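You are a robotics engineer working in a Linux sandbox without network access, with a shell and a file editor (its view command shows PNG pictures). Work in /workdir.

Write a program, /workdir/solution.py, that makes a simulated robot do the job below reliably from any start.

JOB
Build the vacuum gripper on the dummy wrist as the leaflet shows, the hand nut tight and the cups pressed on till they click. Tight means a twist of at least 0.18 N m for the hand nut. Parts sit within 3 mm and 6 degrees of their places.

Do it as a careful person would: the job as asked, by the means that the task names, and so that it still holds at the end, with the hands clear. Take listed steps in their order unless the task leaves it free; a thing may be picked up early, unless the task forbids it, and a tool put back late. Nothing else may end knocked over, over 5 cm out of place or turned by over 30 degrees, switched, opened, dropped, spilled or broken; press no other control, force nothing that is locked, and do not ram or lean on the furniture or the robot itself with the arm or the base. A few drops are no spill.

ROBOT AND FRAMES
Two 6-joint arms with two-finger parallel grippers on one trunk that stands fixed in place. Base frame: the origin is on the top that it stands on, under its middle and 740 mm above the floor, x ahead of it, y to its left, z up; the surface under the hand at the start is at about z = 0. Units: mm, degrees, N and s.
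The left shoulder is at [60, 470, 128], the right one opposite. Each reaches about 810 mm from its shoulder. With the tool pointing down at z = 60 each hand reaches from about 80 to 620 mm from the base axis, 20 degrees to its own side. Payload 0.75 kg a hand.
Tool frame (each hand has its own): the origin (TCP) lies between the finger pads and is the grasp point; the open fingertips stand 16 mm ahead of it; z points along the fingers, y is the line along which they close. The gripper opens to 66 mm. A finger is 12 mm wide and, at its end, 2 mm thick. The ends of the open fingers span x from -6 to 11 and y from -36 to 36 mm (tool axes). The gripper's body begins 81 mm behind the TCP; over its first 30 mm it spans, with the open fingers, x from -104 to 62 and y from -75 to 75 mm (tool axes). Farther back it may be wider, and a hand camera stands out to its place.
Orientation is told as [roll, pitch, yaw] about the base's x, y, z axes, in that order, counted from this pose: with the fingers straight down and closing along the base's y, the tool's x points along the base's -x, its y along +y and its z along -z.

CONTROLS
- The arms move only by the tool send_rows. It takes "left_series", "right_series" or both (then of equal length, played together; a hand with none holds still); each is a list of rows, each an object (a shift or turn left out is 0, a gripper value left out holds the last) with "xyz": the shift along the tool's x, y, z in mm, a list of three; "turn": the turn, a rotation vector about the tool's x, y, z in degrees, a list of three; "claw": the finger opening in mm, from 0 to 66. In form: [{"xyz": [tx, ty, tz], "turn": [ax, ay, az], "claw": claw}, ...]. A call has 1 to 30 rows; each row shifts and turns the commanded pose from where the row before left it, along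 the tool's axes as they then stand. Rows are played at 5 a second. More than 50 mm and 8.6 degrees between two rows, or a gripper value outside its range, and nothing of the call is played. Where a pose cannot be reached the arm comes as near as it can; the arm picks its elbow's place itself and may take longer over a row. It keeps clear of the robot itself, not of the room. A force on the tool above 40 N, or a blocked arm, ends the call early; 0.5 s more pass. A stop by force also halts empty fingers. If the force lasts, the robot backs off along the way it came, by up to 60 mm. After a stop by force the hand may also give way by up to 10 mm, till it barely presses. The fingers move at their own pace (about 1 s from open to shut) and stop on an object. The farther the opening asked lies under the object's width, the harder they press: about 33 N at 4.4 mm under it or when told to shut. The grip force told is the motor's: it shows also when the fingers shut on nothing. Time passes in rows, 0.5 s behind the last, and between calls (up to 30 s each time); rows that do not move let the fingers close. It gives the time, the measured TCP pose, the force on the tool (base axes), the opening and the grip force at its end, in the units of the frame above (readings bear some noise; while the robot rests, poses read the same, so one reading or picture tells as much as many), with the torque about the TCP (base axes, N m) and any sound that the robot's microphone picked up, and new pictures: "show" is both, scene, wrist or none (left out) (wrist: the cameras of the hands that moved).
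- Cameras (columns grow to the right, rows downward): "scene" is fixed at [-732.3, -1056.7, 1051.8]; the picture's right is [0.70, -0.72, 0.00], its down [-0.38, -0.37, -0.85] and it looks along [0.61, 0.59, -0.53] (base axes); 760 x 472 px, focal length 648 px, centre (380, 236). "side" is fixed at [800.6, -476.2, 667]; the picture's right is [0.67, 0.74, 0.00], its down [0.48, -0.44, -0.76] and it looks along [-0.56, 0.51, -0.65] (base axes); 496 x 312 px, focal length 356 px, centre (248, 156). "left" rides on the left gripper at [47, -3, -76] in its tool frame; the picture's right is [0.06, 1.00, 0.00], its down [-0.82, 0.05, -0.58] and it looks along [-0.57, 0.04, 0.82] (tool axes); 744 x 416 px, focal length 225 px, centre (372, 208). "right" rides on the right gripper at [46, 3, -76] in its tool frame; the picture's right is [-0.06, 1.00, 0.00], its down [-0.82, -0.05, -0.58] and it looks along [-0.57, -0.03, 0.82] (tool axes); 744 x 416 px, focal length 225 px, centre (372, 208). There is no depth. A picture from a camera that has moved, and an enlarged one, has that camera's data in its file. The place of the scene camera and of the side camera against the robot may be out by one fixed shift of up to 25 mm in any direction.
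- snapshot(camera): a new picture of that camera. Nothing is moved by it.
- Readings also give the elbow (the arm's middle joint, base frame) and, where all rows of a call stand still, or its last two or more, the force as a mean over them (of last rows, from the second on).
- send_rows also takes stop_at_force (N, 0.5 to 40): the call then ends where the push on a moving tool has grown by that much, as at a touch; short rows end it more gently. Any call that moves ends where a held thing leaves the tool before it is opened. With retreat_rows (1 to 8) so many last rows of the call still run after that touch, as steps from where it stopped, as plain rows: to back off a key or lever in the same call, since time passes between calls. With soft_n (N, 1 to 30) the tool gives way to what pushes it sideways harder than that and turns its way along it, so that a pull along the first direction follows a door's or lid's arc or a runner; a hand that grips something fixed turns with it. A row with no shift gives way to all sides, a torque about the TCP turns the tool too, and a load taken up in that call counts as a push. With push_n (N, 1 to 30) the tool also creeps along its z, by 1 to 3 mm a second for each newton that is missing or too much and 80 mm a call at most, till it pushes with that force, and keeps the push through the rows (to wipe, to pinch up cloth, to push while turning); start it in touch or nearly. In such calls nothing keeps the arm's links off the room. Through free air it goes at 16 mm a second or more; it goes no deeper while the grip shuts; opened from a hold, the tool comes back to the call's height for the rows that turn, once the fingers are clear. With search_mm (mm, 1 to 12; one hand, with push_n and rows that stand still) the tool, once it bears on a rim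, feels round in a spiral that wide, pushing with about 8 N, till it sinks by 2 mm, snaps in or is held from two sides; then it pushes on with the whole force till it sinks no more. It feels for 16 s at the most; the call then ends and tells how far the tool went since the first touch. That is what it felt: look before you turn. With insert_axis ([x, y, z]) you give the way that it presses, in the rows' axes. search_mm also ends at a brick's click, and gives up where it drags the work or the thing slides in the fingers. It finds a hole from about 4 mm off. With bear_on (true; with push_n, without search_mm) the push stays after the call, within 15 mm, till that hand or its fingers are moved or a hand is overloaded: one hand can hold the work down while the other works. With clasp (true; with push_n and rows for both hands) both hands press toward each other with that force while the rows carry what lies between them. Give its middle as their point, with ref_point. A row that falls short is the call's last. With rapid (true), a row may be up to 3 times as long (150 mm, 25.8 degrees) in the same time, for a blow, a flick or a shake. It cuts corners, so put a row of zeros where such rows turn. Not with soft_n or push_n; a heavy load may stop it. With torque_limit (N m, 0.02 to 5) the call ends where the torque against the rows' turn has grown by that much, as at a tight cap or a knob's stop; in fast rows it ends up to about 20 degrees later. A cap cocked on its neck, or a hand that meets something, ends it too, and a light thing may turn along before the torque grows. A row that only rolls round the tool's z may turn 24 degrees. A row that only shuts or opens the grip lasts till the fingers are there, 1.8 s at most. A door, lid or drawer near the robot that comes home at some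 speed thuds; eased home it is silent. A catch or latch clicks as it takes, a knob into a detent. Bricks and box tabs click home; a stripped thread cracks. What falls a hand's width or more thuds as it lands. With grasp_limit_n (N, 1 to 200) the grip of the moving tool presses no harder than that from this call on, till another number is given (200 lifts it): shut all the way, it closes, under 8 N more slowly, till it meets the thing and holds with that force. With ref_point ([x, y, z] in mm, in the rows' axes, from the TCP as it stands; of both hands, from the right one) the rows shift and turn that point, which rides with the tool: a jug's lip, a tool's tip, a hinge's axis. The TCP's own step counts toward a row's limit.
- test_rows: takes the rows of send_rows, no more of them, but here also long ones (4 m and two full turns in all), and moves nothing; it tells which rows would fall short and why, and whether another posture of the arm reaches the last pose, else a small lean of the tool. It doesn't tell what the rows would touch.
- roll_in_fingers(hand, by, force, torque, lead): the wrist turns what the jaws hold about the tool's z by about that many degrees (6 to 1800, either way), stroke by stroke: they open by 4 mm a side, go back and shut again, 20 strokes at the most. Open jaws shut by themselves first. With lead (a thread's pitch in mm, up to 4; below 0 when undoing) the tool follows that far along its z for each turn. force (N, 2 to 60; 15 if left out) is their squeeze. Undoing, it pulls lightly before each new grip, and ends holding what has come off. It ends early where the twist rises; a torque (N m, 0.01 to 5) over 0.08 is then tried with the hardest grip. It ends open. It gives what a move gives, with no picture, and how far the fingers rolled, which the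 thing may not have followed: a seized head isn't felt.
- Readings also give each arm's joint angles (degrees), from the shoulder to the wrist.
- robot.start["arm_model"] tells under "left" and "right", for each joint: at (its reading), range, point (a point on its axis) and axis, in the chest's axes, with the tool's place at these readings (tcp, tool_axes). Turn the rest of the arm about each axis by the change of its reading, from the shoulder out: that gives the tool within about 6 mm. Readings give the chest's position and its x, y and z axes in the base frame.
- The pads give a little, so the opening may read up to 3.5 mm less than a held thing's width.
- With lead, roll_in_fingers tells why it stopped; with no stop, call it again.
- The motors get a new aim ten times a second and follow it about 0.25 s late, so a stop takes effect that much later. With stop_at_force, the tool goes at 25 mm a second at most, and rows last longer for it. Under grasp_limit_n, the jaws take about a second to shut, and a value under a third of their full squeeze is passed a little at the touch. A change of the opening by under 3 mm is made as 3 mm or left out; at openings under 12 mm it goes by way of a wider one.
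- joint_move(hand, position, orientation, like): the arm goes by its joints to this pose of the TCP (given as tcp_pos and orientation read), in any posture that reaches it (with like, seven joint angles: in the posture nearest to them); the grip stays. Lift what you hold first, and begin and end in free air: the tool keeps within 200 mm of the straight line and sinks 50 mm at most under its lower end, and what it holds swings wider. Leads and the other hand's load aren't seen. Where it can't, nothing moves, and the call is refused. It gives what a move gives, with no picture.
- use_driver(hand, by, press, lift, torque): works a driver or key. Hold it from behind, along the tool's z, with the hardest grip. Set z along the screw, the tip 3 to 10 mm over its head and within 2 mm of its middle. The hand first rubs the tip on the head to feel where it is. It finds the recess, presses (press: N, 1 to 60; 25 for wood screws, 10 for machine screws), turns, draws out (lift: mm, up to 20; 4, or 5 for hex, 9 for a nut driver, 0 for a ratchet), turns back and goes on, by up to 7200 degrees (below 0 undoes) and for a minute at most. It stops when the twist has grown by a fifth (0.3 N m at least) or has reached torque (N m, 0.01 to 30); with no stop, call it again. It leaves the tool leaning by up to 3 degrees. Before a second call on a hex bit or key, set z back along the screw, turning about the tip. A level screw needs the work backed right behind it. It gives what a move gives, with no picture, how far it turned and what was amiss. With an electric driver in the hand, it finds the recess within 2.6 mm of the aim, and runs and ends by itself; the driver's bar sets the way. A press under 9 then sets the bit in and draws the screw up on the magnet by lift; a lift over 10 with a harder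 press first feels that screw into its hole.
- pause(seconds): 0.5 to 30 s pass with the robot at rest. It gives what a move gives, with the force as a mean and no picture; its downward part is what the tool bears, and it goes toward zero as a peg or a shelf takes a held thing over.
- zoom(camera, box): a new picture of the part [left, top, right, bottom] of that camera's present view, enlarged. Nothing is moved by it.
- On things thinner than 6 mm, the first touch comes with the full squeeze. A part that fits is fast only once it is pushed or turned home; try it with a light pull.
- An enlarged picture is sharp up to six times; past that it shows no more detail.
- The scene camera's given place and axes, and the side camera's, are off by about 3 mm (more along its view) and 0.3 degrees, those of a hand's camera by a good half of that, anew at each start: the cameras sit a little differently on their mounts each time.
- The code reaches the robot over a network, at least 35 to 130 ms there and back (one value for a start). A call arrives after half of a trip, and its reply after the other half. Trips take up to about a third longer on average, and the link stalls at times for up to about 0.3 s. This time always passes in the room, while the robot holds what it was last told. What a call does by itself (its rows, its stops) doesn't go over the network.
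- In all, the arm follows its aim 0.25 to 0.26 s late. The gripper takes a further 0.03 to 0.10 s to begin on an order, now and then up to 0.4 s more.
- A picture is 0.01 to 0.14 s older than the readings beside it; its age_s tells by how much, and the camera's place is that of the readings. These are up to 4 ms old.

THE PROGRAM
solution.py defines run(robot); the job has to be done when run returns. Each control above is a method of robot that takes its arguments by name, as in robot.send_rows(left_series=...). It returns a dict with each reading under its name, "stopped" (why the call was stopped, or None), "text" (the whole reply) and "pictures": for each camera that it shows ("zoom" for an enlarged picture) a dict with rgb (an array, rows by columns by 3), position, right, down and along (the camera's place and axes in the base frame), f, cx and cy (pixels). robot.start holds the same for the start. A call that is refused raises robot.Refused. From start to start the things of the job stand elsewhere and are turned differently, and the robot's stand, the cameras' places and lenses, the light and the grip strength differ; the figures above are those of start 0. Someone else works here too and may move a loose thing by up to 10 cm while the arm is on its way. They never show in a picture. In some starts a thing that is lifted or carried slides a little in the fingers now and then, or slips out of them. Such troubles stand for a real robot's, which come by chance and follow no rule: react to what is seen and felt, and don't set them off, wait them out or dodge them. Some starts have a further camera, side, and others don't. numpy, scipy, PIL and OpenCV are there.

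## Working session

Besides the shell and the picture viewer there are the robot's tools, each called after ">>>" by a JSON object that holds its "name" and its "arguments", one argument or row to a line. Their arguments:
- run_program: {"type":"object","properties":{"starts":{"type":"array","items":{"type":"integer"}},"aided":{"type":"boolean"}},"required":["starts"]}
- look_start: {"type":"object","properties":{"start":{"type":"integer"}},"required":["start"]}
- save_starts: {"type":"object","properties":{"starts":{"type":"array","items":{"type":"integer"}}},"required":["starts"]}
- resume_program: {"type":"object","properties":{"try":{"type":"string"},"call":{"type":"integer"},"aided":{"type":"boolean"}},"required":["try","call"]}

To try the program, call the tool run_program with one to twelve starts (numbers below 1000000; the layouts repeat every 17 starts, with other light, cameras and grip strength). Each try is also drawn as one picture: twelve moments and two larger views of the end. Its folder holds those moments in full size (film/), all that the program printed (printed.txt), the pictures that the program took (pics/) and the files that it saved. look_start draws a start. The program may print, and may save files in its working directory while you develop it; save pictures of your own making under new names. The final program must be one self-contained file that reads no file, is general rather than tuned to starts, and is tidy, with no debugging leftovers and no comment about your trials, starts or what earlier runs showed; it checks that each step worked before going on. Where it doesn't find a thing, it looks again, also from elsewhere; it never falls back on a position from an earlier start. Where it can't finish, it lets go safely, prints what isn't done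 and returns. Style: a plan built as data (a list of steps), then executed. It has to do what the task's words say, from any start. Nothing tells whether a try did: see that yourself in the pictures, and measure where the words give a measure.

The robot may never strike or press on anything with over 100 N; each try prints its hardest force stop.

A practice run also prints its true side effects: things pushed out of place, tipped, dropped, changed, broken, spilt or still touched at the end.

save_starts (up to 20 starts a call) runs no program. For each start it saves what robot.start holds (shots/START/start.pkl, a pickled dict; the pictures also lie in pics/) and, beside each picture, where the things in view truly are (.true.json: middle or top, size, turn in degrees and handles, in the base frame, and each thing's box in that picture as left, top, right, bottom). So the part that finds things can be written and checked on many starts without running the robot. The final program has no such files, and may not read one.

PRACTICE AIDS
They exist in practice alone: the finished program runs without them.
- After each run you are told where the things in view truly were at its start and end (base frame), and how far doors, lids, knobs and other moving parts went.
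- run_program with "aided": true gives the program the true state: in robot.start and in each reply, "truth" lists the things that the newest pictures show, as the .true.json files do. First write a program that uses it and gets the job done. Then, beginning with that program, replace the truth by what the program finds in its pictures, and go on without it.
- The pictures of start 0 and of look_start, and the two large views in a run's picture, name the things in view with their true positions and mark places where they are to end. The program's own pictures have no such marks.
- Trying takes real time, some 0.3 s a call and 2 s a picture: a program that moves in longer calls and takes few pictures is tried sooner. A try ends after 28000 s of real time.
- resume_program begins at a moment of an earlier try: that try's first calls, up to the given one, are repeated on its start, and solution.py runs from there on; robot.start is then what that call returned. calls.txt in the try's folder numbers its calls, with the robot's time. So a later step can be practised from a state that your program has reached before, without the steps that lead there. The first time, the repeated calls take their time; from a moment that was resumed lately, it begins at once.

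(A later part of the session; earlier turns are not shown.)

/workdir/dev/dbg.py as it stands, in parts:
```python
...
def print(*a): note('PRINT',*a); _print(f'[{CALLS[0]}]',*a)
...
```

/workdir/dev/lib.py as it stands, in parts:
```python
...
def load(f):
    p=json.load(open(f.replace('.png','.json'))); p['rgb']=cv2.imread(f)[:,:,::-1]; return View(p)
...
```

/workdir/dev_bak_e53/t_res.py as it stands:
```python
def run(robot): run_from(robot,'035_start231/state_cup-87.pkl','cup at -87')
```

View /workdir/runs/044_start274/film.png

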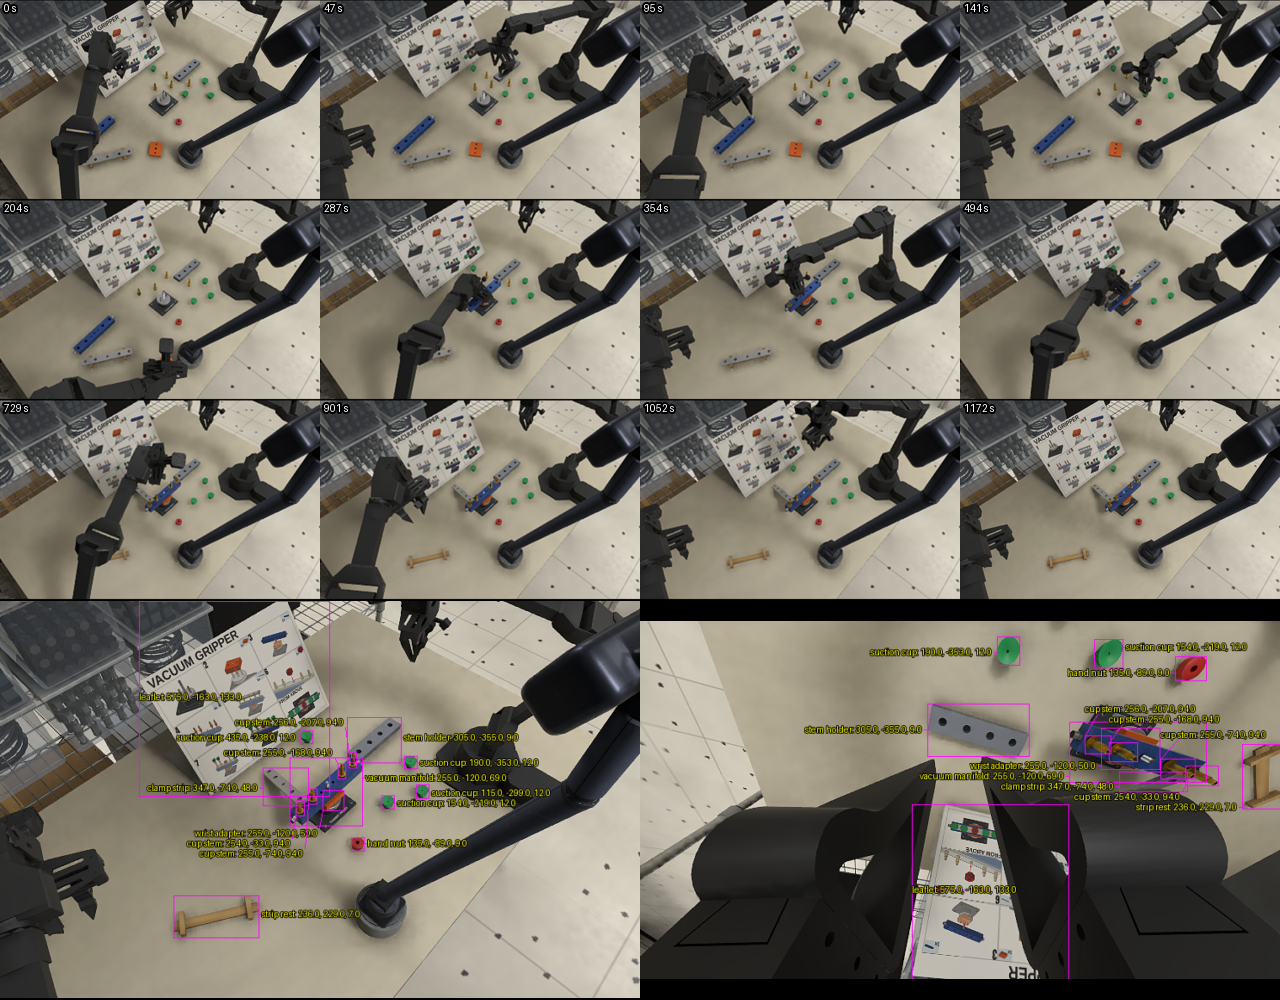

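```bash
cd /workdir; cut -c1-220 runs/044_start274/log.txt | sed -n '150,204p'
```

```text
[238]    fit stem score 0.84 n 190 (356.3 -249.6 0.2 | -0.1 tilt 0.2) moved [-2.  -0.9  2.4 -0.1 -0.2 -0. ] sd [0.09 0.1  0.39 0.09 0.12 6.  ]
[238]    obs right ok tool moved [-0.4 -0.4 -0.3] dq [ 0.2  0.2 -0.1 -1.8 -0.7 -0.6] cam [-0.4  0.5  0.1] wrist [ 261.  -121.3   89.8]
[241]    settled in 0 off [-0.13  0.03  0.34 -0.28 -0.14  0.02] F [ 0.1 -0.3  2. ] lag [ 0.03 -0.14 -0.07 -0.36  0.8   0.47] gap 23.4
[243]    gap 8.4
[245]    fit stem score 0.77 n 94 (261.9 -165.9 98.0 | 60.2 tilt 0.6) moved [ 1.1 -0.1  1.1 -0.5  0.   0.1] sd [0.16 0.04 0.38 0.09 0.2  1.5 ]
[246]    fit build score 0.91 n 201 (260.4 -122.6 -0.2 | 89.2 tilt 0.6) moved [-1.3  0.6 -0.2  0.3  0.5 -0.5] sd [0.09 0.2  1.01 0.37 0.72 0.15]
[246]    obs right ok tool moved [ 0.2  0.5 -0.2] dq [ 0.3  0.3 -0.1 -1.9 -0.8 -0.7] cam [-0.4  0.4  0.1] wrist [ 260.8 -121.3   89.6]
[250]    settled in 0 off [ 0.28  0.03 15.79  0.2   0.11  0.1 ] F [ 0.4 -0.7  1.8] lag [-0.61 -0.14 -0.04  0.43  0.65 -0.61] gap 8.4
[258]    lowered 12(-0.3,-0.4) 9(-0.4,0.2) 5(-0.8,-0.8) 1(-0.3,0.3) -1(-0.2,0.3) -1(-0.0,0.3) -3(1.1,1.1) -3(1.2,1.3) F [-0.6 -0.7 13. ] tilt 0.6
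[262]    fit stem score 0.82 n 189 (261.7 -168.5 69.2 | 89.5 tilt 0.2) moved [-0.2 -1.2  0.6 -0.2 -0.  -0.1] sd [0.09 0.06 0.45 0.09 0.11 3.  ]
[262] STATE stem-87
[262] TAKE stem right slant 0 0 cost 0.4 room 13.9 (348.6 -153.7 -0.3 | -0.0 tilt 0.1) q [47. 22. 97.  0. 61. 17.] [ 53.  -0. 114.   0.  66.  -7.]
[265]    fit stem score 0.84 n 189 (347.0 -155.5 -0.4 | -0.1 tilt 0.2) moved [-1.5 -1.8 -0.1 -0.1 -0.3 -0.1] sd [0.1  0.05 0.4  0.09 0.12 6.  ]
[265]    obs right ok tool moved [-0.4 -0.   0.4] dq [ 0.2  0.2 -0.1 -1.8 -0.8 -0.7] cam [-0.4  0.4  0.1] wrist [ 260.6 -121.4   89.6]
[268]    settled in 0 off [-0.77 -0.31 -1.    0.04  0.2  -0.12] F [0.9 0.3 1.9] lag [-0.48 -0.08  0.18  0.    0.57 -0.06] gap 23.4
[270]    gap 8.7
[272]    fit stem score 0.51 n 121 (257.7 -211.0 94.5 | 60.0 tilt 0.5) moved [-3.2  1.1 -4.2  0.5  0.3  0.2] sd [0.32 0.09 0.69 0.16 0.31 1.5 ]
[273]    fit stem score 0.81 n 117 (260.4 -208.7 88.7 | 59.9 tilt 0.8) moved [ 0.1 -0.  -6.  -0.6  0.4  0.1] sd [0.15 0.03 0.37 0.08 0.17 1.5 ]
[274]    fit build score 0.90 n 148 (260.2 -120.9 0.2 | 90.3 tilt 0.2) moved [0.4 0.4 0.2 0.2 0.  0.7] sd [0.12 0.26 0.88 0.32 0.26 0.15]
[274]    obs right ok tool moved [-0.2 -0.5 -0.2] dq [ 0.2  0.2 -0.  -1.7 -0.8 -0.6] cam [-0.4  0.5  0.1] wrist [ 260.8 -121.4   89.8]
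[278]    settled in 0 off [-0.58 -0.11 14.73 -0.06  0.2  -0.1 ] F [0.2 0.4 0.5] lag [-0.12 -0.19  0.06  0.26  0.69 -0.16] gap 8.4
[285]    lowered 10(-0.7,0.3) 6(-0.5,0.1) 2(0.2,0.2) -0(0.5,0.4) -2(0.7,-0.3) -3(0.7,-0.4) -6(1.7,0.1) F [-1.8 -2.3 15.6] tilt 0.6
[289]    fit stem score 0.83 n 190 (261.2 -208.8 69.4 | 89.7 tilt 0.1) moved [-0.4 -0.6  0.8  0.  -0.1 -0.1] sd [0.09 0.06 0.43 0.09 0.11 3.  ]
[289] STATE clamp_strip
[289] TAKE clamp strip left slant 28 28 cost 8.6 room 12.0 (244.3 228.7 17.1 | 57.2 tilt 0.4) q [-69.  13. 118.  24.  69.  41.] [ -68.   38.   61.  -13.   55. -153.]
[293]    fit clamp strip score 0.92 n 213 (243.8 226.2 13.6 | 57.1 tilt 0.4) moved [-2.4 -0.9 -3.5 -0.7  0.5 -0.1] sd [0.13 0.18 0.21 0.72 1.07 0.06]
[293]    obs left ok tool moved [-0.3  0.4  0.3] dq [-0.2 -0.   0.3 -0.1 -2.7 -0.4] cam [ 0.5 -0.5 -0.3] wrist [ 260.8 -121.4   89.8]
[296]    settled in 0 off [ 0.56  0.56 -0.08 -0.22 -0.02 -0.12] F [-0.7 -0.3  1.2] lag [ 0.19 -0.03  0.15 -0.18  0.06  0.29] gap 39.9
[298]    gap 25.8
[301]    fit clamp strip score 0.86 n 167 (210.2 -120.0 136.6 | -90.1 tilt 0.9) moved [-1.   0.5  0.6  0.3  0.4 -0.1] sd [0.17 0.08 0.23 0.97 0.22 0.05]
[302]    fit build score 0.90 n 277 (261.0 -121.0 0.8 | 90.4 tilt 0.3) moved [ 0.4 -0.2  0.8 -0.3 -0.1  0.5] sd [0.22 0.31 0.61 0.22 0.32 0.27]
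[302]    obs left ok tool moved [-0.3 -0.1 -0.3] dq [-0.2  0.   0.3 -0.2 -2.7 -0.4] cam [ 0.5 -0.5 -0.3] wrist [ 260.6 -121.4   90. ]
[306]    settled in 0 off [ 0.43  0.51 36.74  0.5   0.21  0.03] F [-1.4  2.9  0.2] lag [-0.11  0.66  0.06  0.36  0.66 -0.22] gap 25.8
[311]    lowered 31(-0.4,-0.3) 28(-0.2,-1.0) 25(0.1,-2.1) 25(0.4,-2.5) 25(0.1,-1.6) F [-0.8  2.6  5.5] tilt 1.1
[312]    send_rows {'push_n': 9, 'search_mm': 3} t 486.4 the left tool went since the first touch: [0.4, -0.3, -0.5]
[313]    pressed [ 0.1 -0.2 -0.6] at (260.3 -123.0 108.9 | -91.3 tilt 1.0) F [-2.6  5.5  6.1] gap 25.8 rest [-0.  -0.1  0.1] [ 0.6 -1.5 -0.6]
[314]    send_rows {'push_n': 7} t 493.8 
[315]    pressed [ 1.5 -3.2  0.9] at (261.8 -126.3 109.9 | -91.6 tilt 3.4) F [-0.1  1.9  6. ] gap 25.8 rest [-0.  -0.1  0.1] [ 1.8 -1.9 -1.3]
[319]    fit clamp strip score 0.90 n 165 (207.4 -121.4 134.4 | -90.5 tilt 3.5) moved [ 0.4  1.   1.2  0.2  3.3 -0.1] sd [0.18 0.09 0.22 1.07 0.23 0.05]
[320]    fit build score 0.91 n 275 (259.2 -121.4 0.5 | 89.0 tilt 0.8) moved [-0.   1.5  0.5  0.6 -0.4 -1. ] sd [0.24 0.33 0.66 0.24 0.35 0.29]
[320]    obs left ok tool moved [ 1.2  0.2 -0.6] dq [-0.1  0.1  0.3 -0.1 -2.8 -0.4] cam [ 0.5 -0.5 -0.4] wrist [ 260.9 -121.5   89.7]
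[326]    settled in 2 off [-0.44  0.76 37.02  0.43  0.32  0.15] F [-1.3  1.9 -0.7] lag [ 0.1   0.53  0.51  0.04  0.39 -0.07] gap 25.8
[332]    lowered 35(0.3,-1.0) 31(0.6,-0.4) 28(0.5,-0.3) 25(1.0,-2.6) 25(1.3,-3.1) 25(1.0,-2.5) F [0.6 2.  9. ] tilt 1.1
[333]    send_rows {'push_n': 9, 'search_mm': 3} t 531.8 the left tool went since the first touch: [-0.1, 0.2, -0.5]
[334]    pressed [-0.3  0.2 -0.5] at (262.4 -124.3 108.6 | -91.5 tilt 1.3) F [ 0.8 -0.4 10. ] gap 25.8 rest [-0.1 -0.   0.5] [-1.5  3.7 -3.1]
[335]    send_rows {'push_n': 7} t 539.2 
[336]    pressed [ 2.4 -3.3  0.4] at (264.7 -127.6 109.5 | -91.5 tilt 3.4) F [-1.5  2.5  6.2] gap 25.8 rest [-0.   0.2  0.1] [-2.1  3.7 -2.2]
[340]    fit clamp strip score 0.88 n 156 (209.9 -123.5 141.1 | -90.6 tilt 3.5) moved [ 0.7  1.4  1.2  0.9  3.7 -0.1] sd [0.16 0.08 0.21 1.3  0.24 0.05]
[341]    fit build score 0.88 n 255 (261.0 -120.9 -0.6 | 89.4 tilt 0.6) moved [ 0.6 -0.1 -0.6  0.5 -0.4 -0.4] sd [0.26 0.38 0.67 0.22 0.33 0.33]
[341]    obs left ok tool moved [-0.2 -0.2  0.2] dq [-0.2  0.   0.3 -0.1 -2.9 -0.3] cam [ 0.4 -0.4 -0.4] wrist [ 261.1 -121.5   89.6]
[345]    settled in 0 off [ 0.46 -0.02 39.33 -0.14 -0.03 -0.09] F [ 0.3 -0.7  1.1] lag [ 0.18  0.47  0.48 -0.18 -0.08  0.5 ] gap 25.8
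[352]    lowered 36(0.3,0.2) 34(-0.5,-0.3) 32(-0.5,0.1) 29(-0.6,0.3) 25(-0.1,-0.6) 26(0.1,-1.9) 26(0.5,-3.1) F [ 0.2 -0.4 10.5] tilt 1.1
[353]    send_rows {'push_n': 9, 'search_mm': 3} t 575.1 the left tool went since the first touch: [1.1, 0.1, -0.3]
[354]    pressed [ 1.1  0.1 -0.4] at (263.5 -124.9 109.2 | -90.3 tilt 1.6) F [-0.8 -0.2  9.8] gap 25.8 rest [-0.3  0.6 -0.3] [ 0.5 -0.6 -0.7]
[355]    send_rows {'push_n': 7} t 582.5 
```

```bash
cd /workdir; a=$(grep -n "STATE clamp" runs/044_start278/log.txt | cut -d: -f1); cut -c1-220 runs/044_start278/log.txt | sed -n "$a,$((a+110))p" | grep -v " obs "
```

```text
[259] STATE clamp_strip
[259] TAKE clamp strip left slant 28 28 cost 8.0 room 12.0 (205.8 239.4 13.5 | 99.6 tilt 0.3) q [-64.  16. 114.   8.  77.  13.] [ -68.   37.   63.  -13.   54. -152.]
[263]    fit clamp strip score 0.92 n 190 (202.7 242.4 13.3 | 99.3 tilt 0.9) moved [ 3.4  2.6 -0.2  0.6 -0.1 -0.3] sd [0.09 0.18 0.33 0.37 1.27 0.06]
[266]    settled in 0 off [-0.42 -0.08  0.83 -0.28 -0.02  0.11] F [ 0.  -1.1  1.7] lag [ 0.19 -0.45  0.37 -0.54  0.02  0.09] gap 40.0
[268]    gap 25.6
[271]    fit clamp strip score 0.87 n 160 (206.3 -116.4 131.9 | -90.5 tilt 1.3) moved [ 0.4 -0.  -0.3  0.5  0.7  0.1] sd [0.17 0.06 0.2  0.95 0.2  0.05]
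[272]    fit build score 0.93 n 281 (258.3 -116.9 1.0 | 90.2 tilt 0.5) moved [ 1.5 -0.1  1.  -0.3  0.3  0.7] sd [0.21 0.29 0.57 0.21 0.3  0.26]
[276]    settled in 0 off [-0.59 -0.29 38.77  0.31 -0.17 -0.31] F [ 0.7 -0.6  0.8] lag [-0.14 -0.06  0.89  0.13 -0.06  0.07] gap 25.6
[281]    lowered 34(-0.2,-0.5) 30(0.2,-0.4) 26(0.5,-2.1) 26(0.7,-2.5) 26(1.2,-2.8) F [-2.7  3.8 10.4] tilt 1.0
[282]    send_rows {'push_n': 9, 'search_mm': 3} t 421.3 the left tool went since the first touch: [-0.5, 0.5, -0.7]
[283]    pressed [-0.6  0.6 -0.6] at (257.6 -119.9 110.5 | -90.7 tilt 1.3) F [-2.6  9.4  8.3] gap 25.6 rest [0.4 0.  0.3] [-2.2  5.5 -1.5]
[284]    send_rows {'push_n': 7} t 428.8 
[285]    pressed [ 2.9 -3.3  0.6] at (260.9 -123.2 111.4 | -90.6 tilt 2.9) F [-0.1  3.1  6.1] gap 25.6 rest [0.4 0.6 0.8] [-1.   5.  -0.7]
[289]    fit clamp strip score 0.87 n 159 (203.6 -120.7 131.4 | -91.0 tilt 3.2) moved [ 1.3 -0.1  0.8 -0.3  2.6 -0.2] sd [0.14 0.07 0.2  0.95 0.19 0.08]
[290]    fit build score 0.93 n 274 (257.8 -119.0 0.8 | 89.4 tilt 0.3) moved [-0.9  0.   0.8  0.   0.3 -0.3] sd [0.21 0.31 0.6  0.23 0.3  0.28]
[297]    settled in 3 off [-0.48  0.48 34.67  1.13  0.42 -0.14] F [-1.8  4.  -2.1] lag [-0.17  0.74  0.45  0.45  0.29 -0.18] gap 25.6
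[302]    lowered 31(0.2,-1.9) 28(0.5,-2.3) 26(0.3,-3.1) 27(0.7,-4.4) 26(0.9,-4.3) F [0.7 0.7 9.9] tilt 0.4
[303]    send_rows {'push_n': 9, 'search_mm': 3} t 467.2 the left tool went since the first touch: [0.2, 1.5, -0.8]
[304]    pressed [ 0.2  1.6 -0.9] at (259.0 -120.9 109.8 | -92.1 tilt 0.2) F [-1.7  7.  11.1] gap 25.6 rest [-0.6  0.3  1.8] [-2.3  5.5 -2.9]
[305]    send_rows {'push_n': 7} t 474.6 
[306]    pressed [ 3.  -3.1 -1.1] at (261.4 -123.6 110.5 | -92.1 tilt 1.7) F [-0.4  2.1  7.9] gap 25.6 rest [0.  0.7 1.4] [-1.6  3.4 -2. ]
[310]    fit clamp strip score 0.87 n 160 (203.8 -119.8 134.5 | -90.6 tilt 2.6) moved [ 0.8 -0.1  0.8 -0.2  2.   0.2] sd [0.16 0.07 0.2  0.95 0.2  0.06]
[311]    fit build score 0.94 n 273 (257.3 -117.8 0.1 | 89.0 tilt 0.4) moved [ 0.3  0.6  0.1  0.4 -0.  -0.7] sd [0.26 0.36 0.66 0.24 0.33 0.31]
[316]    settled in 1 off [-0.54  0.78 35.86  0.65  0.07 -0.26] F [-1.7  3.2 -0.9] lag [ 0.1   0.58  0.47  0.25 -0.29  0.11] gap 25.6
[320]    lowered 30(-0.5,-0.7) 26(-0.0,-1.6) 26(0.4,-3.1) 26(0.5,-3.4) F [ 0.1 -0.6 10.8] tilt 1.2
[321]    send_rows {'push_n': 9, 'search_mm': 3} t 509.4 the left tool went since the first touch: [-0.1, 2.2, -0.9]
[322]    pressed [-0.1  2.4 -0.8] at (259.0 -119.2 109.4 | -91.3 tilt 1.3) F [ 1.7 -4.8  9.8] gap 25.6 rest [-0.9  0.6  0.6] [-1.7  4.7 -2.8]
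[323]    send_rows {'push_n': 7} t 516.7 
[324]    pressed [ 3.1 -4.4  0.4] at (261.2 -122.9 110.4 | -91.3 tilt 3.3) F [-0.1  3.   6.6] gap 25.6 rest [-0.2  0.   0.1] [-0.2  0.5 -0.9]
[328]    fit clamp strip score 0.86 n 156 (204.7 -118.7 135.9 | -90.6 tilt 3.7) moved [ 0.7  0.   0.7  0.5  3.3 -0. ] sd [0.16 0.08 0.19 1.15 0.22 0.08]
[329]    fit build score 0.93 n 272 (258.3 -118.3 -0.0 | 88.8 tilt 0.2) moved [-0.1 -0.2 -0.   0.2  0.1 -0.7] sd [0.26 0.35 0.63 0.22 0.33 0.3 ]
[333]    settled in 0 off [-0.17 -0.03 38.65  0.12  0.13 -0.01] F [-0.9  2.4  0.7] lag [-0.19  0.53  0.54  0.23  0.17 -0.28] gap 25.6
[339]    lowered 36(0.3,-0.7) 33(0.8,-0.3) 30(0.7,-0.4) 26(1.0,-1.3) 26(1.2,-2.7) 26(1.4,-3.1) F [-1.1  4.6  7.2] tilt 0.8
[340]    send_rows {'push_n': 9, 'search_mm': 3} t 551.5 the left tool went since the first touch: [3.4, 0.1, 0.1]
[341]    pressed [3.2 0.2 0.1] at (263.5 -121.1 110.1 | -91.8 tilt 1.5) F [-5.2  7.3 10. ] gap 25.6 rest [-0.2  0.   0.1] [ 0.3  0.7 -1.7]
[342]    send_rows {'push_n': 7} t 559.0 
[343]    pressed [ 0.3 -3.2  0.4] at (263.6 -124.3 110.5 | -92.0 tilt 3.1) F [-2.6  6.1  5. ] gap 25.6 rest [0.1 0.1 0.1] [-1.5  3.7  0.9]
[347]    fit clamp strip score 0.87 n 148 (203.4 -117.8 138.6 | -90.9 tilt 3.2) moved [ 0.5 -0.2  0.6 -0.   3.4  0.2] sd [0.16 0.08 0.19 1.31 0.24 0.09]
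[348]    fit build score 0.94 n 268 (259.0 -118.1 -0.2 | 88.8 tilt 0.4) moved [ 0.1 -0.6 -0.2 -0.3  0.3 -0.5] sd [0.27 0.35 0.56 0.2  0.22 0.3 ]
[352]    settled in 0 off [ 0.27 -0.47 39.91 -0.23 -0.04 -0.03] F [-1.   0.2  0.5] lag [-0.13  0.51  0.31  0.07  0.06  0.43] gap 25.6
[359]    lowered 37(-0.6,-0.6) 34(-0.1,-0.1) 32(0.1,0.0) 29(0.1,0.1) 25(0.4,-0.5) 26(0.8,-2.3) 25(0.7,-1.5) F [-1.8  5.1  6.7] tilt 0.8
[360]    send_rows {'push_n': 9, 'search_mm': 3} t 594.6 the left tool went since the first touch: [0.2, -1.1, 0.0]
[361]    pressed [-0.2 -1.3 -0.2] at (259.0 -120.6 109.5 | -92.7 tilt 1.0) F [-2.   6.6 10. ] gap 25.6 rest [ 0.1 -0.   0.2] [-1.5  1.8  0.4]
[362]    send_rows {'push_n': 7} t 601.9 
[363]    pressed [ 2.7 -2.7  0.8] at (261.8 -123.3 110.4 | -92.7 tilt 2.8) F [-1.   5.2  7.3] gap 25.6 rest [0.1 0.1 0.2] [-0.4  1.2 -0.9]
[367]    fit clamp strip score 0.88 n 142 (203.3 -118.9 139.1 | -90.9 tilt 2.9) moved [ 0.7 -0.2  0.8 -0.   2.9  0.1] sd [0.15 0.09 0.17 1.3  0.23 0.08]
[367] PRINT fit the clamp strip: the clamp strip has shifted in the fingers
[370]    fit clamp strip score 0.87 n 142 (203.7 -118.0 147.0 | -90.8 tilt 3.2) moved [ 0.9 -0.3  0.6 -0.  -0.   0. ] sd [0.16 0.08 0.17 1.3  0.23 0.05]
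[372]    fit clamp strip score 0.89 n 140 (400.8 200.5 99.4 | -79.8 tilt 42.4) moved [ 0.8 -0.4  0.4 -0.   0.   0.1] sd [0.13 0.07 0.17 1.28 0.22 0.05]
[374]    settled in 0 off [ 1.64  0.03  6.93 -0.15 -0.29  0.1 ] F [0.9 0.2 2. ] lag [ 0.18  0.28  0.1  -0.06  0.22 -0.  ] gap 25.6
[379]    lowered 4(1.6,-0.3) 1(1.3,-0.3) -1(1.9,-0.6) -2(2.1,-0.6) -7(2.4,0.0) F [0.4 0.7 3.4] tilt 42.4
[380]    leave gap 25.6 F [-1.6  1.  -3.6]
[383]    fit clamp strip score 0.28 n 245 (405.5 194.6 55.1 | -81.0 tilt 44.5) moved [13.9  2.6 -4.9  1.4  1.7 -0.6] sd [0.22 0.66 2.03 0.78 1.41 1.42]
[386]    fit clamp strip score 0.81 n 285 (400.9 216.5 -1.3 | 99.6 tilt 0.5) moved [ -2.2  -1.4 -15.3  -0.4  -0.2   3.7] sd [0.2  0.22 0.56 0.45 0.85 0.11]
[386] TAKE clamp strip left slant 28 28 cost 8.1 room 34.8 (400.9 216.5 -1.3 | 99.6 tilt 0.5) q [-45.  39.  77.  16.  87.  31.] [ -68.   37.   63.  -13.   54. -152.]
[389]    fit clamp strip score 0.25 n 178 (415.4 228.6 -1.6 | 97.0 tilt 7.7) moved [  9.5 -16.2  -0.4  -6.4   3.8  -2.4] sd [1.58 4.24 4.84 1.49 1.5  0.37]
[392]    fit clamp strip score 0.61 n 303 (450.8 241.3 4.9 | 97.1 tilt 3.2) moved [-28.3  -2.6  -9.1   2.6   2.    3.3] sd [0.41 0.35 1.08 0.76 0.75 0.32]
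[392]    fit clamp strip score 0.79 n 303 (453.8 242.4 -1.8 | 97.7 tilt 0.3) moved [-26.9   0.1  -1.8  -0.1   0.2   4. ] sd [0.22 0.17 0.54 0.47 0.71 0.2 ]
[392] PRINT fit the clamp strip: the clamp strip is no longer where it was
[393] TAKE clamp strip left slant 28 28 cost 8.2 room 25.6 (453.8 242.4 -1.8 | 97.7 tilt 0.3) q [-39.  43.  70.  19.  88.  39.] [ -68.   37.   63.  -13.   54. -152.]
[396]    fit clamp strip score 0.92 n 198 (453.1 241.7 -1.0 | 97.6 tilt 0.3) moved [-0.6  0.7  0.9  0.5 -0.2 -0.1] sd [0.1  0.18 0.23 0.3  1.24 0.06]
[399]    settled in 0 off [-0.39  0.33 -0.05 -0.23 -0.07  0.24] F [ 1.1 -0.1  2.1] lag [ 0.19  0.19  0.29 -0.25 -0.02 -0.02] gap 39.8
[401]    gap 25.6
[404]    fit clamp strip score 0.86 n 160 (205.6 -117.8 135.5 | -91.0 tilt 2.2) moved [ 1.3  0.2  0.9  0.2  1.7 -0.2] sd [0.19 0.07 0.24 0.95 0.23 0.06]
[405]    fit build score 0.93 n 279 (259.1 -119.3 1.4 | 90.8 tilt 0.7) moved [-1.1 -0.8  1.4 -0.5  0.4  1.6] sd [0.22 0.3  0.61 0.22 0.29 0.28]
[409]    settled in 0 off [-0.05  0.32 37.94  0.24  0.18 -0.  ] F [ 0.7 -2.   0. ] lag [ 0.21  0.37  0.52  0.03  0.28 -0.03] gap 25.6
[413]    lowered 35(-0.1,-0.3) 33(-0.1,-0.8) 32(0.0,-0.9) 32(0.7,-3.2) F [ 2.4 -2.6 10. ] tilt 1.0
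[414]    send_rows {'push_n': 9, 'search_mm': 3} t 692.4 the left tool went since the first touch: [-2.5, 0.9, -6.4] / stopped in row 3 (left hand): it sank and bears again, or is held from two sides [cmd=meas]
[415]    pressed [-2.5  0.6 -6. ] at (255.1 -120.5 110.4 | -88.8 tilt 3.2) F [ 0.5 -0.5  1.8] gap 25.6 rest [-0.1  0.2  0.1] [-1.   1.1 -0.8]
[416]    send_rows {'push_n': 7} t 699.8 
[417]    pressed [ 4.2 -3.   0.3] at (259.2 -123.3 110.7 | -89.0 tilt 4.9) F [-0.1  3.5  7.5] gap 25.6 rest [0.2 0.1 0.1] [-2.3  6.7 -0.3]
[421]    fit clamp strip score 0.87 n 159 (204.0 -119.5 136.9 | -90.5 tilt 5.1) moved [ 0.3 -0.3  0.9 -0.1  5.2  0.4] sd [0.19 0.07 0.22 0.92 0.23 0.09]
[422]    fit build score 0.92 n 275 (258.2 -117.5 0.4 | 90.1 tilt 0.5) moved [ 0.6 -0.1  0.4 -0.5  0.2  0.5] sd [0.22 0.33 0.61 0.22 0.3  0.29]
[426]    settled in 0 off [-0.22 -0.67 40.13 -0.09  0.01 -0.07] F [ 0.2 -1.3  2.2] lag [-0.22  0.46  0.28  0.29  0.05 -0.03] gap 25.6
[432]    lowered 37(-0.2,-0.9) 33(-0.1,0.4) 30(0.1,0.3) 26(0.7,-1.5) 26(0.9,-3.2) 26(0.8,-1.5) F [-2.2  4.6  7.3] tilt 0.6
[433]    send_rows {'push_n': 9, 'search_mm': 3} t 734.5 the left tool went since the first touch: [-0.4, -1.7, 0.2]
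[434]    pressed [-1.1 -1.8  0.2] at (256.8 -120.9 110.7 | -92.5 tilt 1.2) F [-1.5  4.6 10.7] gap 25.6 rest [ 0.2 -0.   0.3] [-0.5  0.4 -1.2]
[435]    send_rows {'push_n': 7} t 741.9 
[436]    pressed [ 2.8 -2.   0.3] at (259.8 -122.9 111.3 | -92.3 tilt 2.6) F [-1.9  5.2  6.4] gap 25.6 rest [0.3 0.3 0.1] [-1.2  2.4 -0.1]
[440]    fit clamp strip score 0.88 n 147 (205.0 -119.9 139.0 | -90.6 tilt 2.8) moved [ 1.1 -0.3  0.7 -0.   3.1  0.2] sd [0.16 0.09 0.18 1.31 0.22 0.09]
[441]    fit build score 0.92 n 260 (257.2 -117.8 0.4 | 89.3 tilt 0.3) moved [ 0.3  0.8  0.4  0.3 -0.1 -0.4] sd [0.28 0.38 0.62 0.22 0.33 0.31]
[445]    settled in 0 off [ 0.41 -0.18 40.2  -0.14 -0.1   0.15] F [-0.1 -1.   0.5] lag [-0.12  0.28  0.45  0.36 -0.15 -0.01] gap 25.6
[451]    lowered 37(-0.7,-0.6) 33(-0.1,-0.3) 29(0.5,-0.2) 26(1.1,-1.5) 26(1.4,-2.7) 26(1.3,-1.8) F [-1.2  3.4  8.2] tilt 0.8
[452]    send_rows {'push_n': 9, 'search_mm': 3} t 776.9 the left tool went since the first touch: [2.2, 1.6, -0.3]
[453]    pressed [ 1.7  1.5 -0.4] at (261.4 -118.5 109.7 | -92.4 tilt 1.0) F [-4.   2.9 10.9] gap 25.6 rest [-0.5  0.4  0.3] [-2.3  3.7 -2.7]
[454]    send_rows {'push_n': 7} t 784.3 
[455]    pressed [ 0.7 -4.5  0.8] at (261.7 -122.6 110.7 | -92.1 tilt 2.3) F [0.7 0.7 7.9] gap 25.6 rest [-0.4  0.5  0.1] [-1.5  3.5 -1.1]
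[459]    fit clamp strip score 0.88 n 145 (202.9 -120.0 139.0 | -90.5 tilt 2.6) moved [ 0.9 -0.6  0.7 -0.5  2.3  0.1] sd [0.16 0.08 0.18 1.31 0.23 0.07]
[459] PRINT fit the clamp strip: the clamp strip has shifted in the fingers
[462]    fit clamp strip score 0.86 n 145 (203.4 -119.4 145.2 | -89.9 tilt 3.3) moved [ 1.3 -0.   0.8  0.  -0.1  0. ] sd [0.17 0.08 0.19 1.31 0.24 0.05]
[463]    send_rows {} t 799.6 stopped in row 24 (left hand): the held thing left the tool [cmd=meas]
[464] PRINT fit the clamp strip: the move was stopped: stopped in row 24 (left hand): the held thing left the tool; the commanded pose is now the measured one
[470]    fit clamp strip score 0.81 n 269 (336.0 84.3 -0.5 | 65.6 tilt 0.2) moved [ -1.9  -0.5 -14.5  -0.   -0.2   3.6] sd [0.18 0.19 0.46 0.5  0.71 0.07]
[470] TAKE clamp strip right slant 20 20 cost 7.3 room 15.1 (336.0 84.3 -0.5 | 65.6 tilt 0.2) q [63. 47. 59.  1. 54. -3.] [ 55.   3. 113.  15.  48. -43.]
[474]    fit clamp strip score 0.84 n 171 (338.4 83.3 -1.4 | 65.8 tilt 0.6) moved [ 0.1 -2.6 -0.9 -0.4 -0.2  0.1] sd [0.09 0.12 0.2  0.35 0.82 0.05]
[477]    settled in 0 off [ 1.33  0.95  2.5   0.45 -0.33 -0.07] F [0.4 0.1 0.1] lag [-0.25  0.07  1.14  0.07 -0.29  0.09] gap 39.6
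[479]    gap 25.6
[481]    fit clamp strip score 0.79 n 157 (208.6 -120.1 136.4 | 89.3 tilt 0.9) moved [-0.1 -1.5  1.4 -0.3  0.1 -0.3] sd [0.14 0.05 0.11 0.81 0.07 0.03]
[482]    fit build score 0.88 n 347 (257.7 -118.4 0.5 | 91.1 tilt 0.3) moved [-0.2  0.1  0.5 -0.2 -0.2  1.5] sd [0.21 0.17 0.39 0.24 0.19 0.18]
```

```bash
cd /workdir; cat > dev/zb.py <<'EOF'
import glob,re,sys
for f in sorted(glob.glob('runs/0[34]*_start*/log.txt')):
    if int(f[5:8])<int(sys.argv[1]): continue
    L=open(f).read().split('\n'); on=False; out=[]; head=''
    for l in L:
        if 'STATE' in l: on='clamp' in l
        if not on: continue
        if 'TAKE clamp' in l:
            m=re.search(r'(left|right) slant (\d+) (\d+).*\] (\[.*\])',l); out.append('\n     '+m.group(1)+' sl '+m.group(3)+' '+m.group(4))
        if 'lowered' in l:
            s=re.findall(r'(-?\d+)\((-?[\d.]+),(-?[\d.]+)\)',l); out.append('L%s(%s,%s)'%s[-1])
        if 'pressed' in l:
            m=re.search(r'at \(([-\d.]+) ([-\d.]+) ([-\d.]+)',l); out.append('P%.0f'%(float(m.group(3))-84.1))
        if 'obs' in l: head=re.search(r'wrist (\[.*\])',l).group(1)
    print(f[5:17],head,' '.join(out).replace('\n    ','',1))
EOF
python3 dev/zb.py 36
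```

```text
036_start231  
037_start231  
038_start231  
039_start238 [301.   29.3  89.2]  left sl 0 [-61.  32.  68.   0.  80.  29.] L-1(0.2,-0.5)
039_start239 [310.7 -18.7  90.1]  left sl 10 [-61.  35.  62.  -5.  74.  30.] L-1(-0.8,-0.5)
039_start240 [ 259.7 -121.7   89.7]  left sl 28 [ -68.   38.   61.  -13.   55. -152.] L-1(-0.2,-0.4)
039_start241 [305.5 -71.1  89.5]  left sl 20 [-62.  39.  58. -10.  66.  31.] L0(1.3,-2.8)
039_start242 [305.5 -67.7  91.1]  left sl 28 [ -61.   32.   73.  -17.   52. -144.] L-0(0.2,-0.4)
039_start243 [263.5 -71.8  89.3]  left sl 28 [ -65.   29.   77.  -16.   49. -146.] L-1(1.3,0.6)
039_start244 [ 257.5 -119.7   89.6]  left sl 28 [ -68.   38.   62.  -13.   54. -153.] L-0(0.1,-1.0)
039_start245 [264.2 -72.2  89.8]  left sl 28 [ -65.   29.   77.  -16.   49. -147.] L19(1.4,-0.8) P-2
039_start246 [303.8 -17.5  90.2]  left sl 10 [-62.  34.  64.  -5.  73.  29.] L0(-0.0,-1.1)
039_start247 [256.   32.7  90. ]  left sl 0 [-66.  27.  76.   0.  77.  24.] L-0(1.2,-0.5)
039_start248 [256.1 -24.5  89.8]  left sl 0 [-68.  39.  55.   0.  86.  22.] L0(-0.2,-0.3)
039_start249 [257.4 -65.6  90. ]  left sl 10 [-68.  40.  53.  -4.  77.  22.] L-0(1.0,-0.7)
040_start239 [311.5 -18.7  90.6]  left sl 10 [-61.  35.  62.  -5.  74.  29.] L25(1.6,-2.5) P20 P20 L15(0.0,-1.6) P-2
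040_start250 [300.6 -19.5  90.4]  left sl 10 [-62.  34.  64.  -5.  73.  29.] L25(1.4,-2.2) P25 P26 L-1(0.5,0.1)
040_start251 [304.9 -69.9  89.2]  left sl 20 [ -62.   37.   61.  -10.   65. -148.] L26(1.3,-2.5) P25 P26 L21(1.6,-0.9) P-1
040_start252 [ 199.2 -117.2   89.6]  left sl 28 [ -74.   33.   71.  -10.   50. -158.] L-0(-0.3,-1.4)
040_start253 [255.2 -15.2  90.5]  left sl 0 [-68.  37.  59.   0.  84.  22.] L15(1.1,-2.1) P0
040_start254 [255.1  29.4  89.8]  left sl 0 [-66.  27.  75.   0.  77.  24.] L-0(0.7,-0.1)
040_start255 [299.6  29.1  89.6]  left sl 0 [-62.  32.  68.   0.  80.  29.] L-1(0.8,-1.2)
040_start256 [309.  -19.   90.4]  left sl 10 [-61.  35.  63.  -5.  73.  29.] L-1(0.3,-1.3)
040_start257 [ 258.4 -122.2   89.7]  left sl 28 [ -68.   38.   61.  -13.   55. -152.] L-0(-0.5,-1.1)
040_start258 [306.2 -72.   90.1]  left sl 20 [-62.  39.  58. -10.  66.  31.] L14(1.2,-2.6) P0
040_start259 [305.2 -67.6  91.2]  left sl 28 [ -61.   32.   73.  -16.   52. -144.] L1(1.4,-1.9)
040_start260 [261.5 -70.2  90.2]  left sl 10 [-68.  42.  50.  -4.  78.  22.] L0(0.4,-1.2)
041_start261 [ 258.4 -119.    89.7]  left sl 28 [ -68.   38.   63.  -13.   54. -152.] L26(1.6,-3.8) P25 P25 L17(1.1,-1.7) P-1
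041_start262 [263.8 -73.1  89.7]  left sl 28 [ -65.   29.   77.  -15.   49. -147.] L-0(0.2,-0.6)
041_start263 [303.8 -17.8  90.6]  left sl 10 [-62.  34.  64.  -5.  73.  29.] L26(1.0,-2.3) P20 P15 L-1(0.6,-0.6)
041_start264 [257.   33.   90.6]  left sl 0 [-66.  27.  76.   0.  77.  24.] L3(1.0,-1.1) P2 P2
041_start265 [254.8 -24.4  89.3]  left sl 0 [-69.  39.  56.   0.  85.  22.]
041_start266 [259.8 -64.8  90.6]  left sl 10 [-68.  40.  53.  -4.  77.  22.] L1(1.1,-0.2)
041_start267 [299.  -20.   90.1]  left sl 10 [-62.  34.  64.  -5.  73.  29.] L-0(1.1,-1.0)
041_start268 [304.2 -69.4  89.8]  left sl 20 [ -62.   37.   61.  -10.   64. -149.] L0(1.1,0.3)
041_start269 [ 197.7 -117.5   90.3]  left sl 28 [ -74.   33.   70.  -10.   50. -159.] 
     left sl 20 [-75.  40.  56.  -6.  65.  17.] L26(0.6,-1.4) P14 P13 L0(0.6,0.6)
041_start270 [255.9 -15.9  90.7]  left sl 0 [-68.  37.  58.   0.  84.  21.] L-0(-0.1,-0.6)
041_start271 [255.5  28.9  90.2]  left sl 0 [-66.  28.  75.   0.  77.  24.] L-1(0.6,-0.6)
041_start272 [299.6  28.7  90.2]  left sl 0 [-62.  32.  68.   0.  80.  28.] L25(0.5,-0.9) P16 P-1
042_start265 [254.8 -24.4  89.2] L3(0.7,-1.9)  left sl 0 [-69.  39.  56.   0.  85.  22.] L-0(0.4,-0.3)
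043_start239 [311.  -18.4  90.6]  left sl 10 [-61.  35.  63.  -5.  73.  29.] L25(1.4,-2.8) P18 P18 L-1(-0.9,-0.8)
043_start256  
043_start257  
043_start258 [305.6 -72.8  90.2]  left sl 20 [-62.  39.  57. -10.  66.  31.] 
     left sl 20 [-62.  39.  58. -10.  66.  31.] L27(0.5,-2.3) P27 P27 L-0(0.3,0.0)
043_start260 [261.6 -70.5  90.1]  left sl 10 [-68.  42.  50.  -4.  79.  22.] L26(-1.1,-1.2) P21 P1
043_start262  
043_start264 [257.5  32.8  90.7]  left sl 0 [-66.  27.  76.   0.  77.  23.] 
     left sl 0 [-66.  27.  76.   0.  77.  23.] L29(0.6,-1.6) P29 P29 L27(0.6,-2.1) P15 P15 L1(0.6,-1.0)
043_start268 [305.  -69.3  89.3]  left sl 20 [ -62.   37.   61.  -10.   64. -148.] 
     right sl 10 [ 61.  32.  69.  -5.  88. -28.] L-1(0.3,1.0)
044_start273 [310.8 -18.1  90.3]  left sl 10 [-61.  35.  63.  -5.  73.  30.] L-1(0.6,-1.6)
044_start274 [ 261.  -121.4   89.5]  left sl 28 [ -68.   38.   61.  -13.   55. -153.] L25(0.1,-1.6) P25 P26 L25(1.0,-2.5) P24 P25 L26(0.5,-3.1) P25 P26 L25(1.0,-2.9) P24 P25 L-4(1.7,0.7) 
     left sl 28 [ -68.   38.   61.  -13.   55. -152.]
044_start275 [305.7 -71.3  89.7]  left sl 20 [-62.  39.  58. -10.  66.  31.] L0(1.0,-0.5)
044_start276 [305.7 -66.2  91.4]  left sl 28 [ -61.   32.   73.  -16.   51. -144.] L16(0.9,-0.9) P2
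044_start277 [262.5 -70.1  89.4]  left sl 10 [-68.  42.  50.  -4.  78.  23.] L1(-0.1,-0.7)
044_start278 [ 258.2 -118.4   90. ]  left sl 28 [ -68.   37.   63.  -13.   54. -152.] L26(1.2,-2.8) P26 P27 L26(0.9,-4.3) P26 P26 L26(0.5,-3.4) P25 P26 L26(1.4,-3.1) P26 P26 L25(0.7,-1.5) P25 P26 L-7(2.4,0.0) 
     left sl 28 [ -68.   37.   63.  -13.   54. -152.] 
     left sl 28 [ -68.   37.   63.  -13.   54. -152.] L32(0.7,-3.2) P26 P27 L26(0.8,-1.5) P27 P27 L26(1.3,-1.8) P26 P27 
     right sl 20 [ 55.   3. 113.  15.  48. -43.] L-0(0.4,1.9)
044_start279 [263.7 -72.5  90.6]  left sl 28 [ -65.   29.   78.  -15.   49. -148.] L-0(-0.1,-0.7)
044_start280 [303.6 -17.6  90.7]  left sl 10 [-62.  34.  64.  -5.  73.  29.] L0(0.6,-0.4)
044_start281 [257.1  33.3  91.4]  left sl 0 [-66.  27.  76.   0.  77.  23.] L-0(0.7,-0.9)
044_start282 [256.3 -23.2  89.8]  left sl 0 [-68.  39.  56.   0.  85.  22.] L27(0.0,-0.3) P18 P15 L1(-0.1,-0.6)
044_start283 [259.6 -64.5  90.6]  left sl 10 [-68.  40.  53.  -4.  77.  22.] L-0(0.8,-2.2)
044_start284 [300.1 -19.5  90.4]  left sl 10 [-62.  34.  64.  -5.  73.  29.] L-0(0.3,-2.0)
```

```bash
cd /workdir; cat dev/t_res.py; echo ------; cat dev/t_probe.py | head -40; python3 -c "
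import json,glob
f=sorted(glob.glob('shots/2/pics/*scene.true.json'))[0]; print(json.load(open(f))['things'][:2])"; sed -n '285,312p' runs/044_start274/calls.txt | cut -c1-150
```

```text
def run(robot):
    robot=Counting(robot); job=restore(robot,pickle.load(open('/workdir/runs/041_start265/state_clamp_strip.pkl','rb')))
    job.things=[t for t in job.things if t.kind is not STRIP]; CALLS[0]=305
    arm=job.busy=job.arms[0]
    try:
        arm.take(robot.start); arm.rest(); arm.claw(40); job.look_round(arm,STRIP,arm.T[:3,3])
        for step in PLAN[next(i for i,s in enumerate(PLAN) if 'strip' in s.name):][:2]:
            if not carry_out(job,step): break
    except Exception as e: note(traceback.format_exc()); print('EXC',repr(e))
    finish(robot)
------
import re
def run(robot):
    job=Job(robot)
    for arm in job.arms: job.park(arm); arm.rest()
    arm=job.arms[1]
    job.travel(arm,hand_at(260,-430,190,10,-30))
    out=[]
    for r in (108,115,122,130):
      for lean in (20,28,36,44):
        line=[]
        for h in (0,20,40,70,110,160):
            at=SHOULDER['right']*(1,1,0)+r*np.array([math.cos(.22),math.sin(.22),0])
            T=standing(*at[:2],12.6)@CUP.grip(-lean,8)
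            if T[0,2]>0: T=standing(*at[:2],12.6+180)@CUP.grip(lean,8)
            T=shift(z=h)@T; q=inverse('right',T)
            rows=arm.rows([q],4.0)
            txt=robot.test_rows(right_series=rows)['text']
            out.append((r,lean,h,q,T,txt))
            m=re.findall(r'short by ([\d.]+)',txt)
            line.append('ok' if 'fall short' not in txt else 'x'+'/'.join(m))
        _print(r,lean,q.round(0),line)
    for o in out:
        if 'fall short' in o[5]: _print(o[:3],o[5][:400]); break
    pickle.dump(out,open('probe.pkl','wb'))
[{'name': 'wrist adapter', 'centre': [121.0, 72.0, 8.0], 'size': [58.0, 50.0, 16.0], 'yaw': -54.0, 'tilt': 0, 'foot_top_z': [0.0, 16.0], 'box': [467, 260, 507, 292]}, {'name': 'vacuum manifold', 'centre': [356.0, 200.0, 11.0], 'size': [224.0, 36.0, 22.0], 'yaw': 94.0, 'tilt': 0, 'foot_top_z': [0.0, 22.0], 'box': [449, 382, 601, 454]}]
285 425.4 s send_rows
286 426.2 s send_rows
287 427.2 s send_rows
288 430.2 s send_rows
289 430.2 s zoom
290 432.8 s send_rows
291 433.8 s send_rows
292 439.6 s send_rows
293 439.7 s snapshot
294 441.9 s send_rows
295 443.1 s send_rows
296 444.3 s send_rows
297 445.4 s send_rows
298 447.0 s send_rows
299 453.6 s send_rows
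300 458.2 s send_rows
301 458.3 s snapshot
302 458.7 s zoom
303 461.1 s send_rows
304 462.3 s send_rows
305 463.1 s send_rows
306 464.0 s send_rows
307 464.9 s send_rows
308 465.9 s send_rows
309 467.1 s send_rows
310 468.2 s send_rows
311 469.4 s send_rows
312 486.4 s send_rows
```

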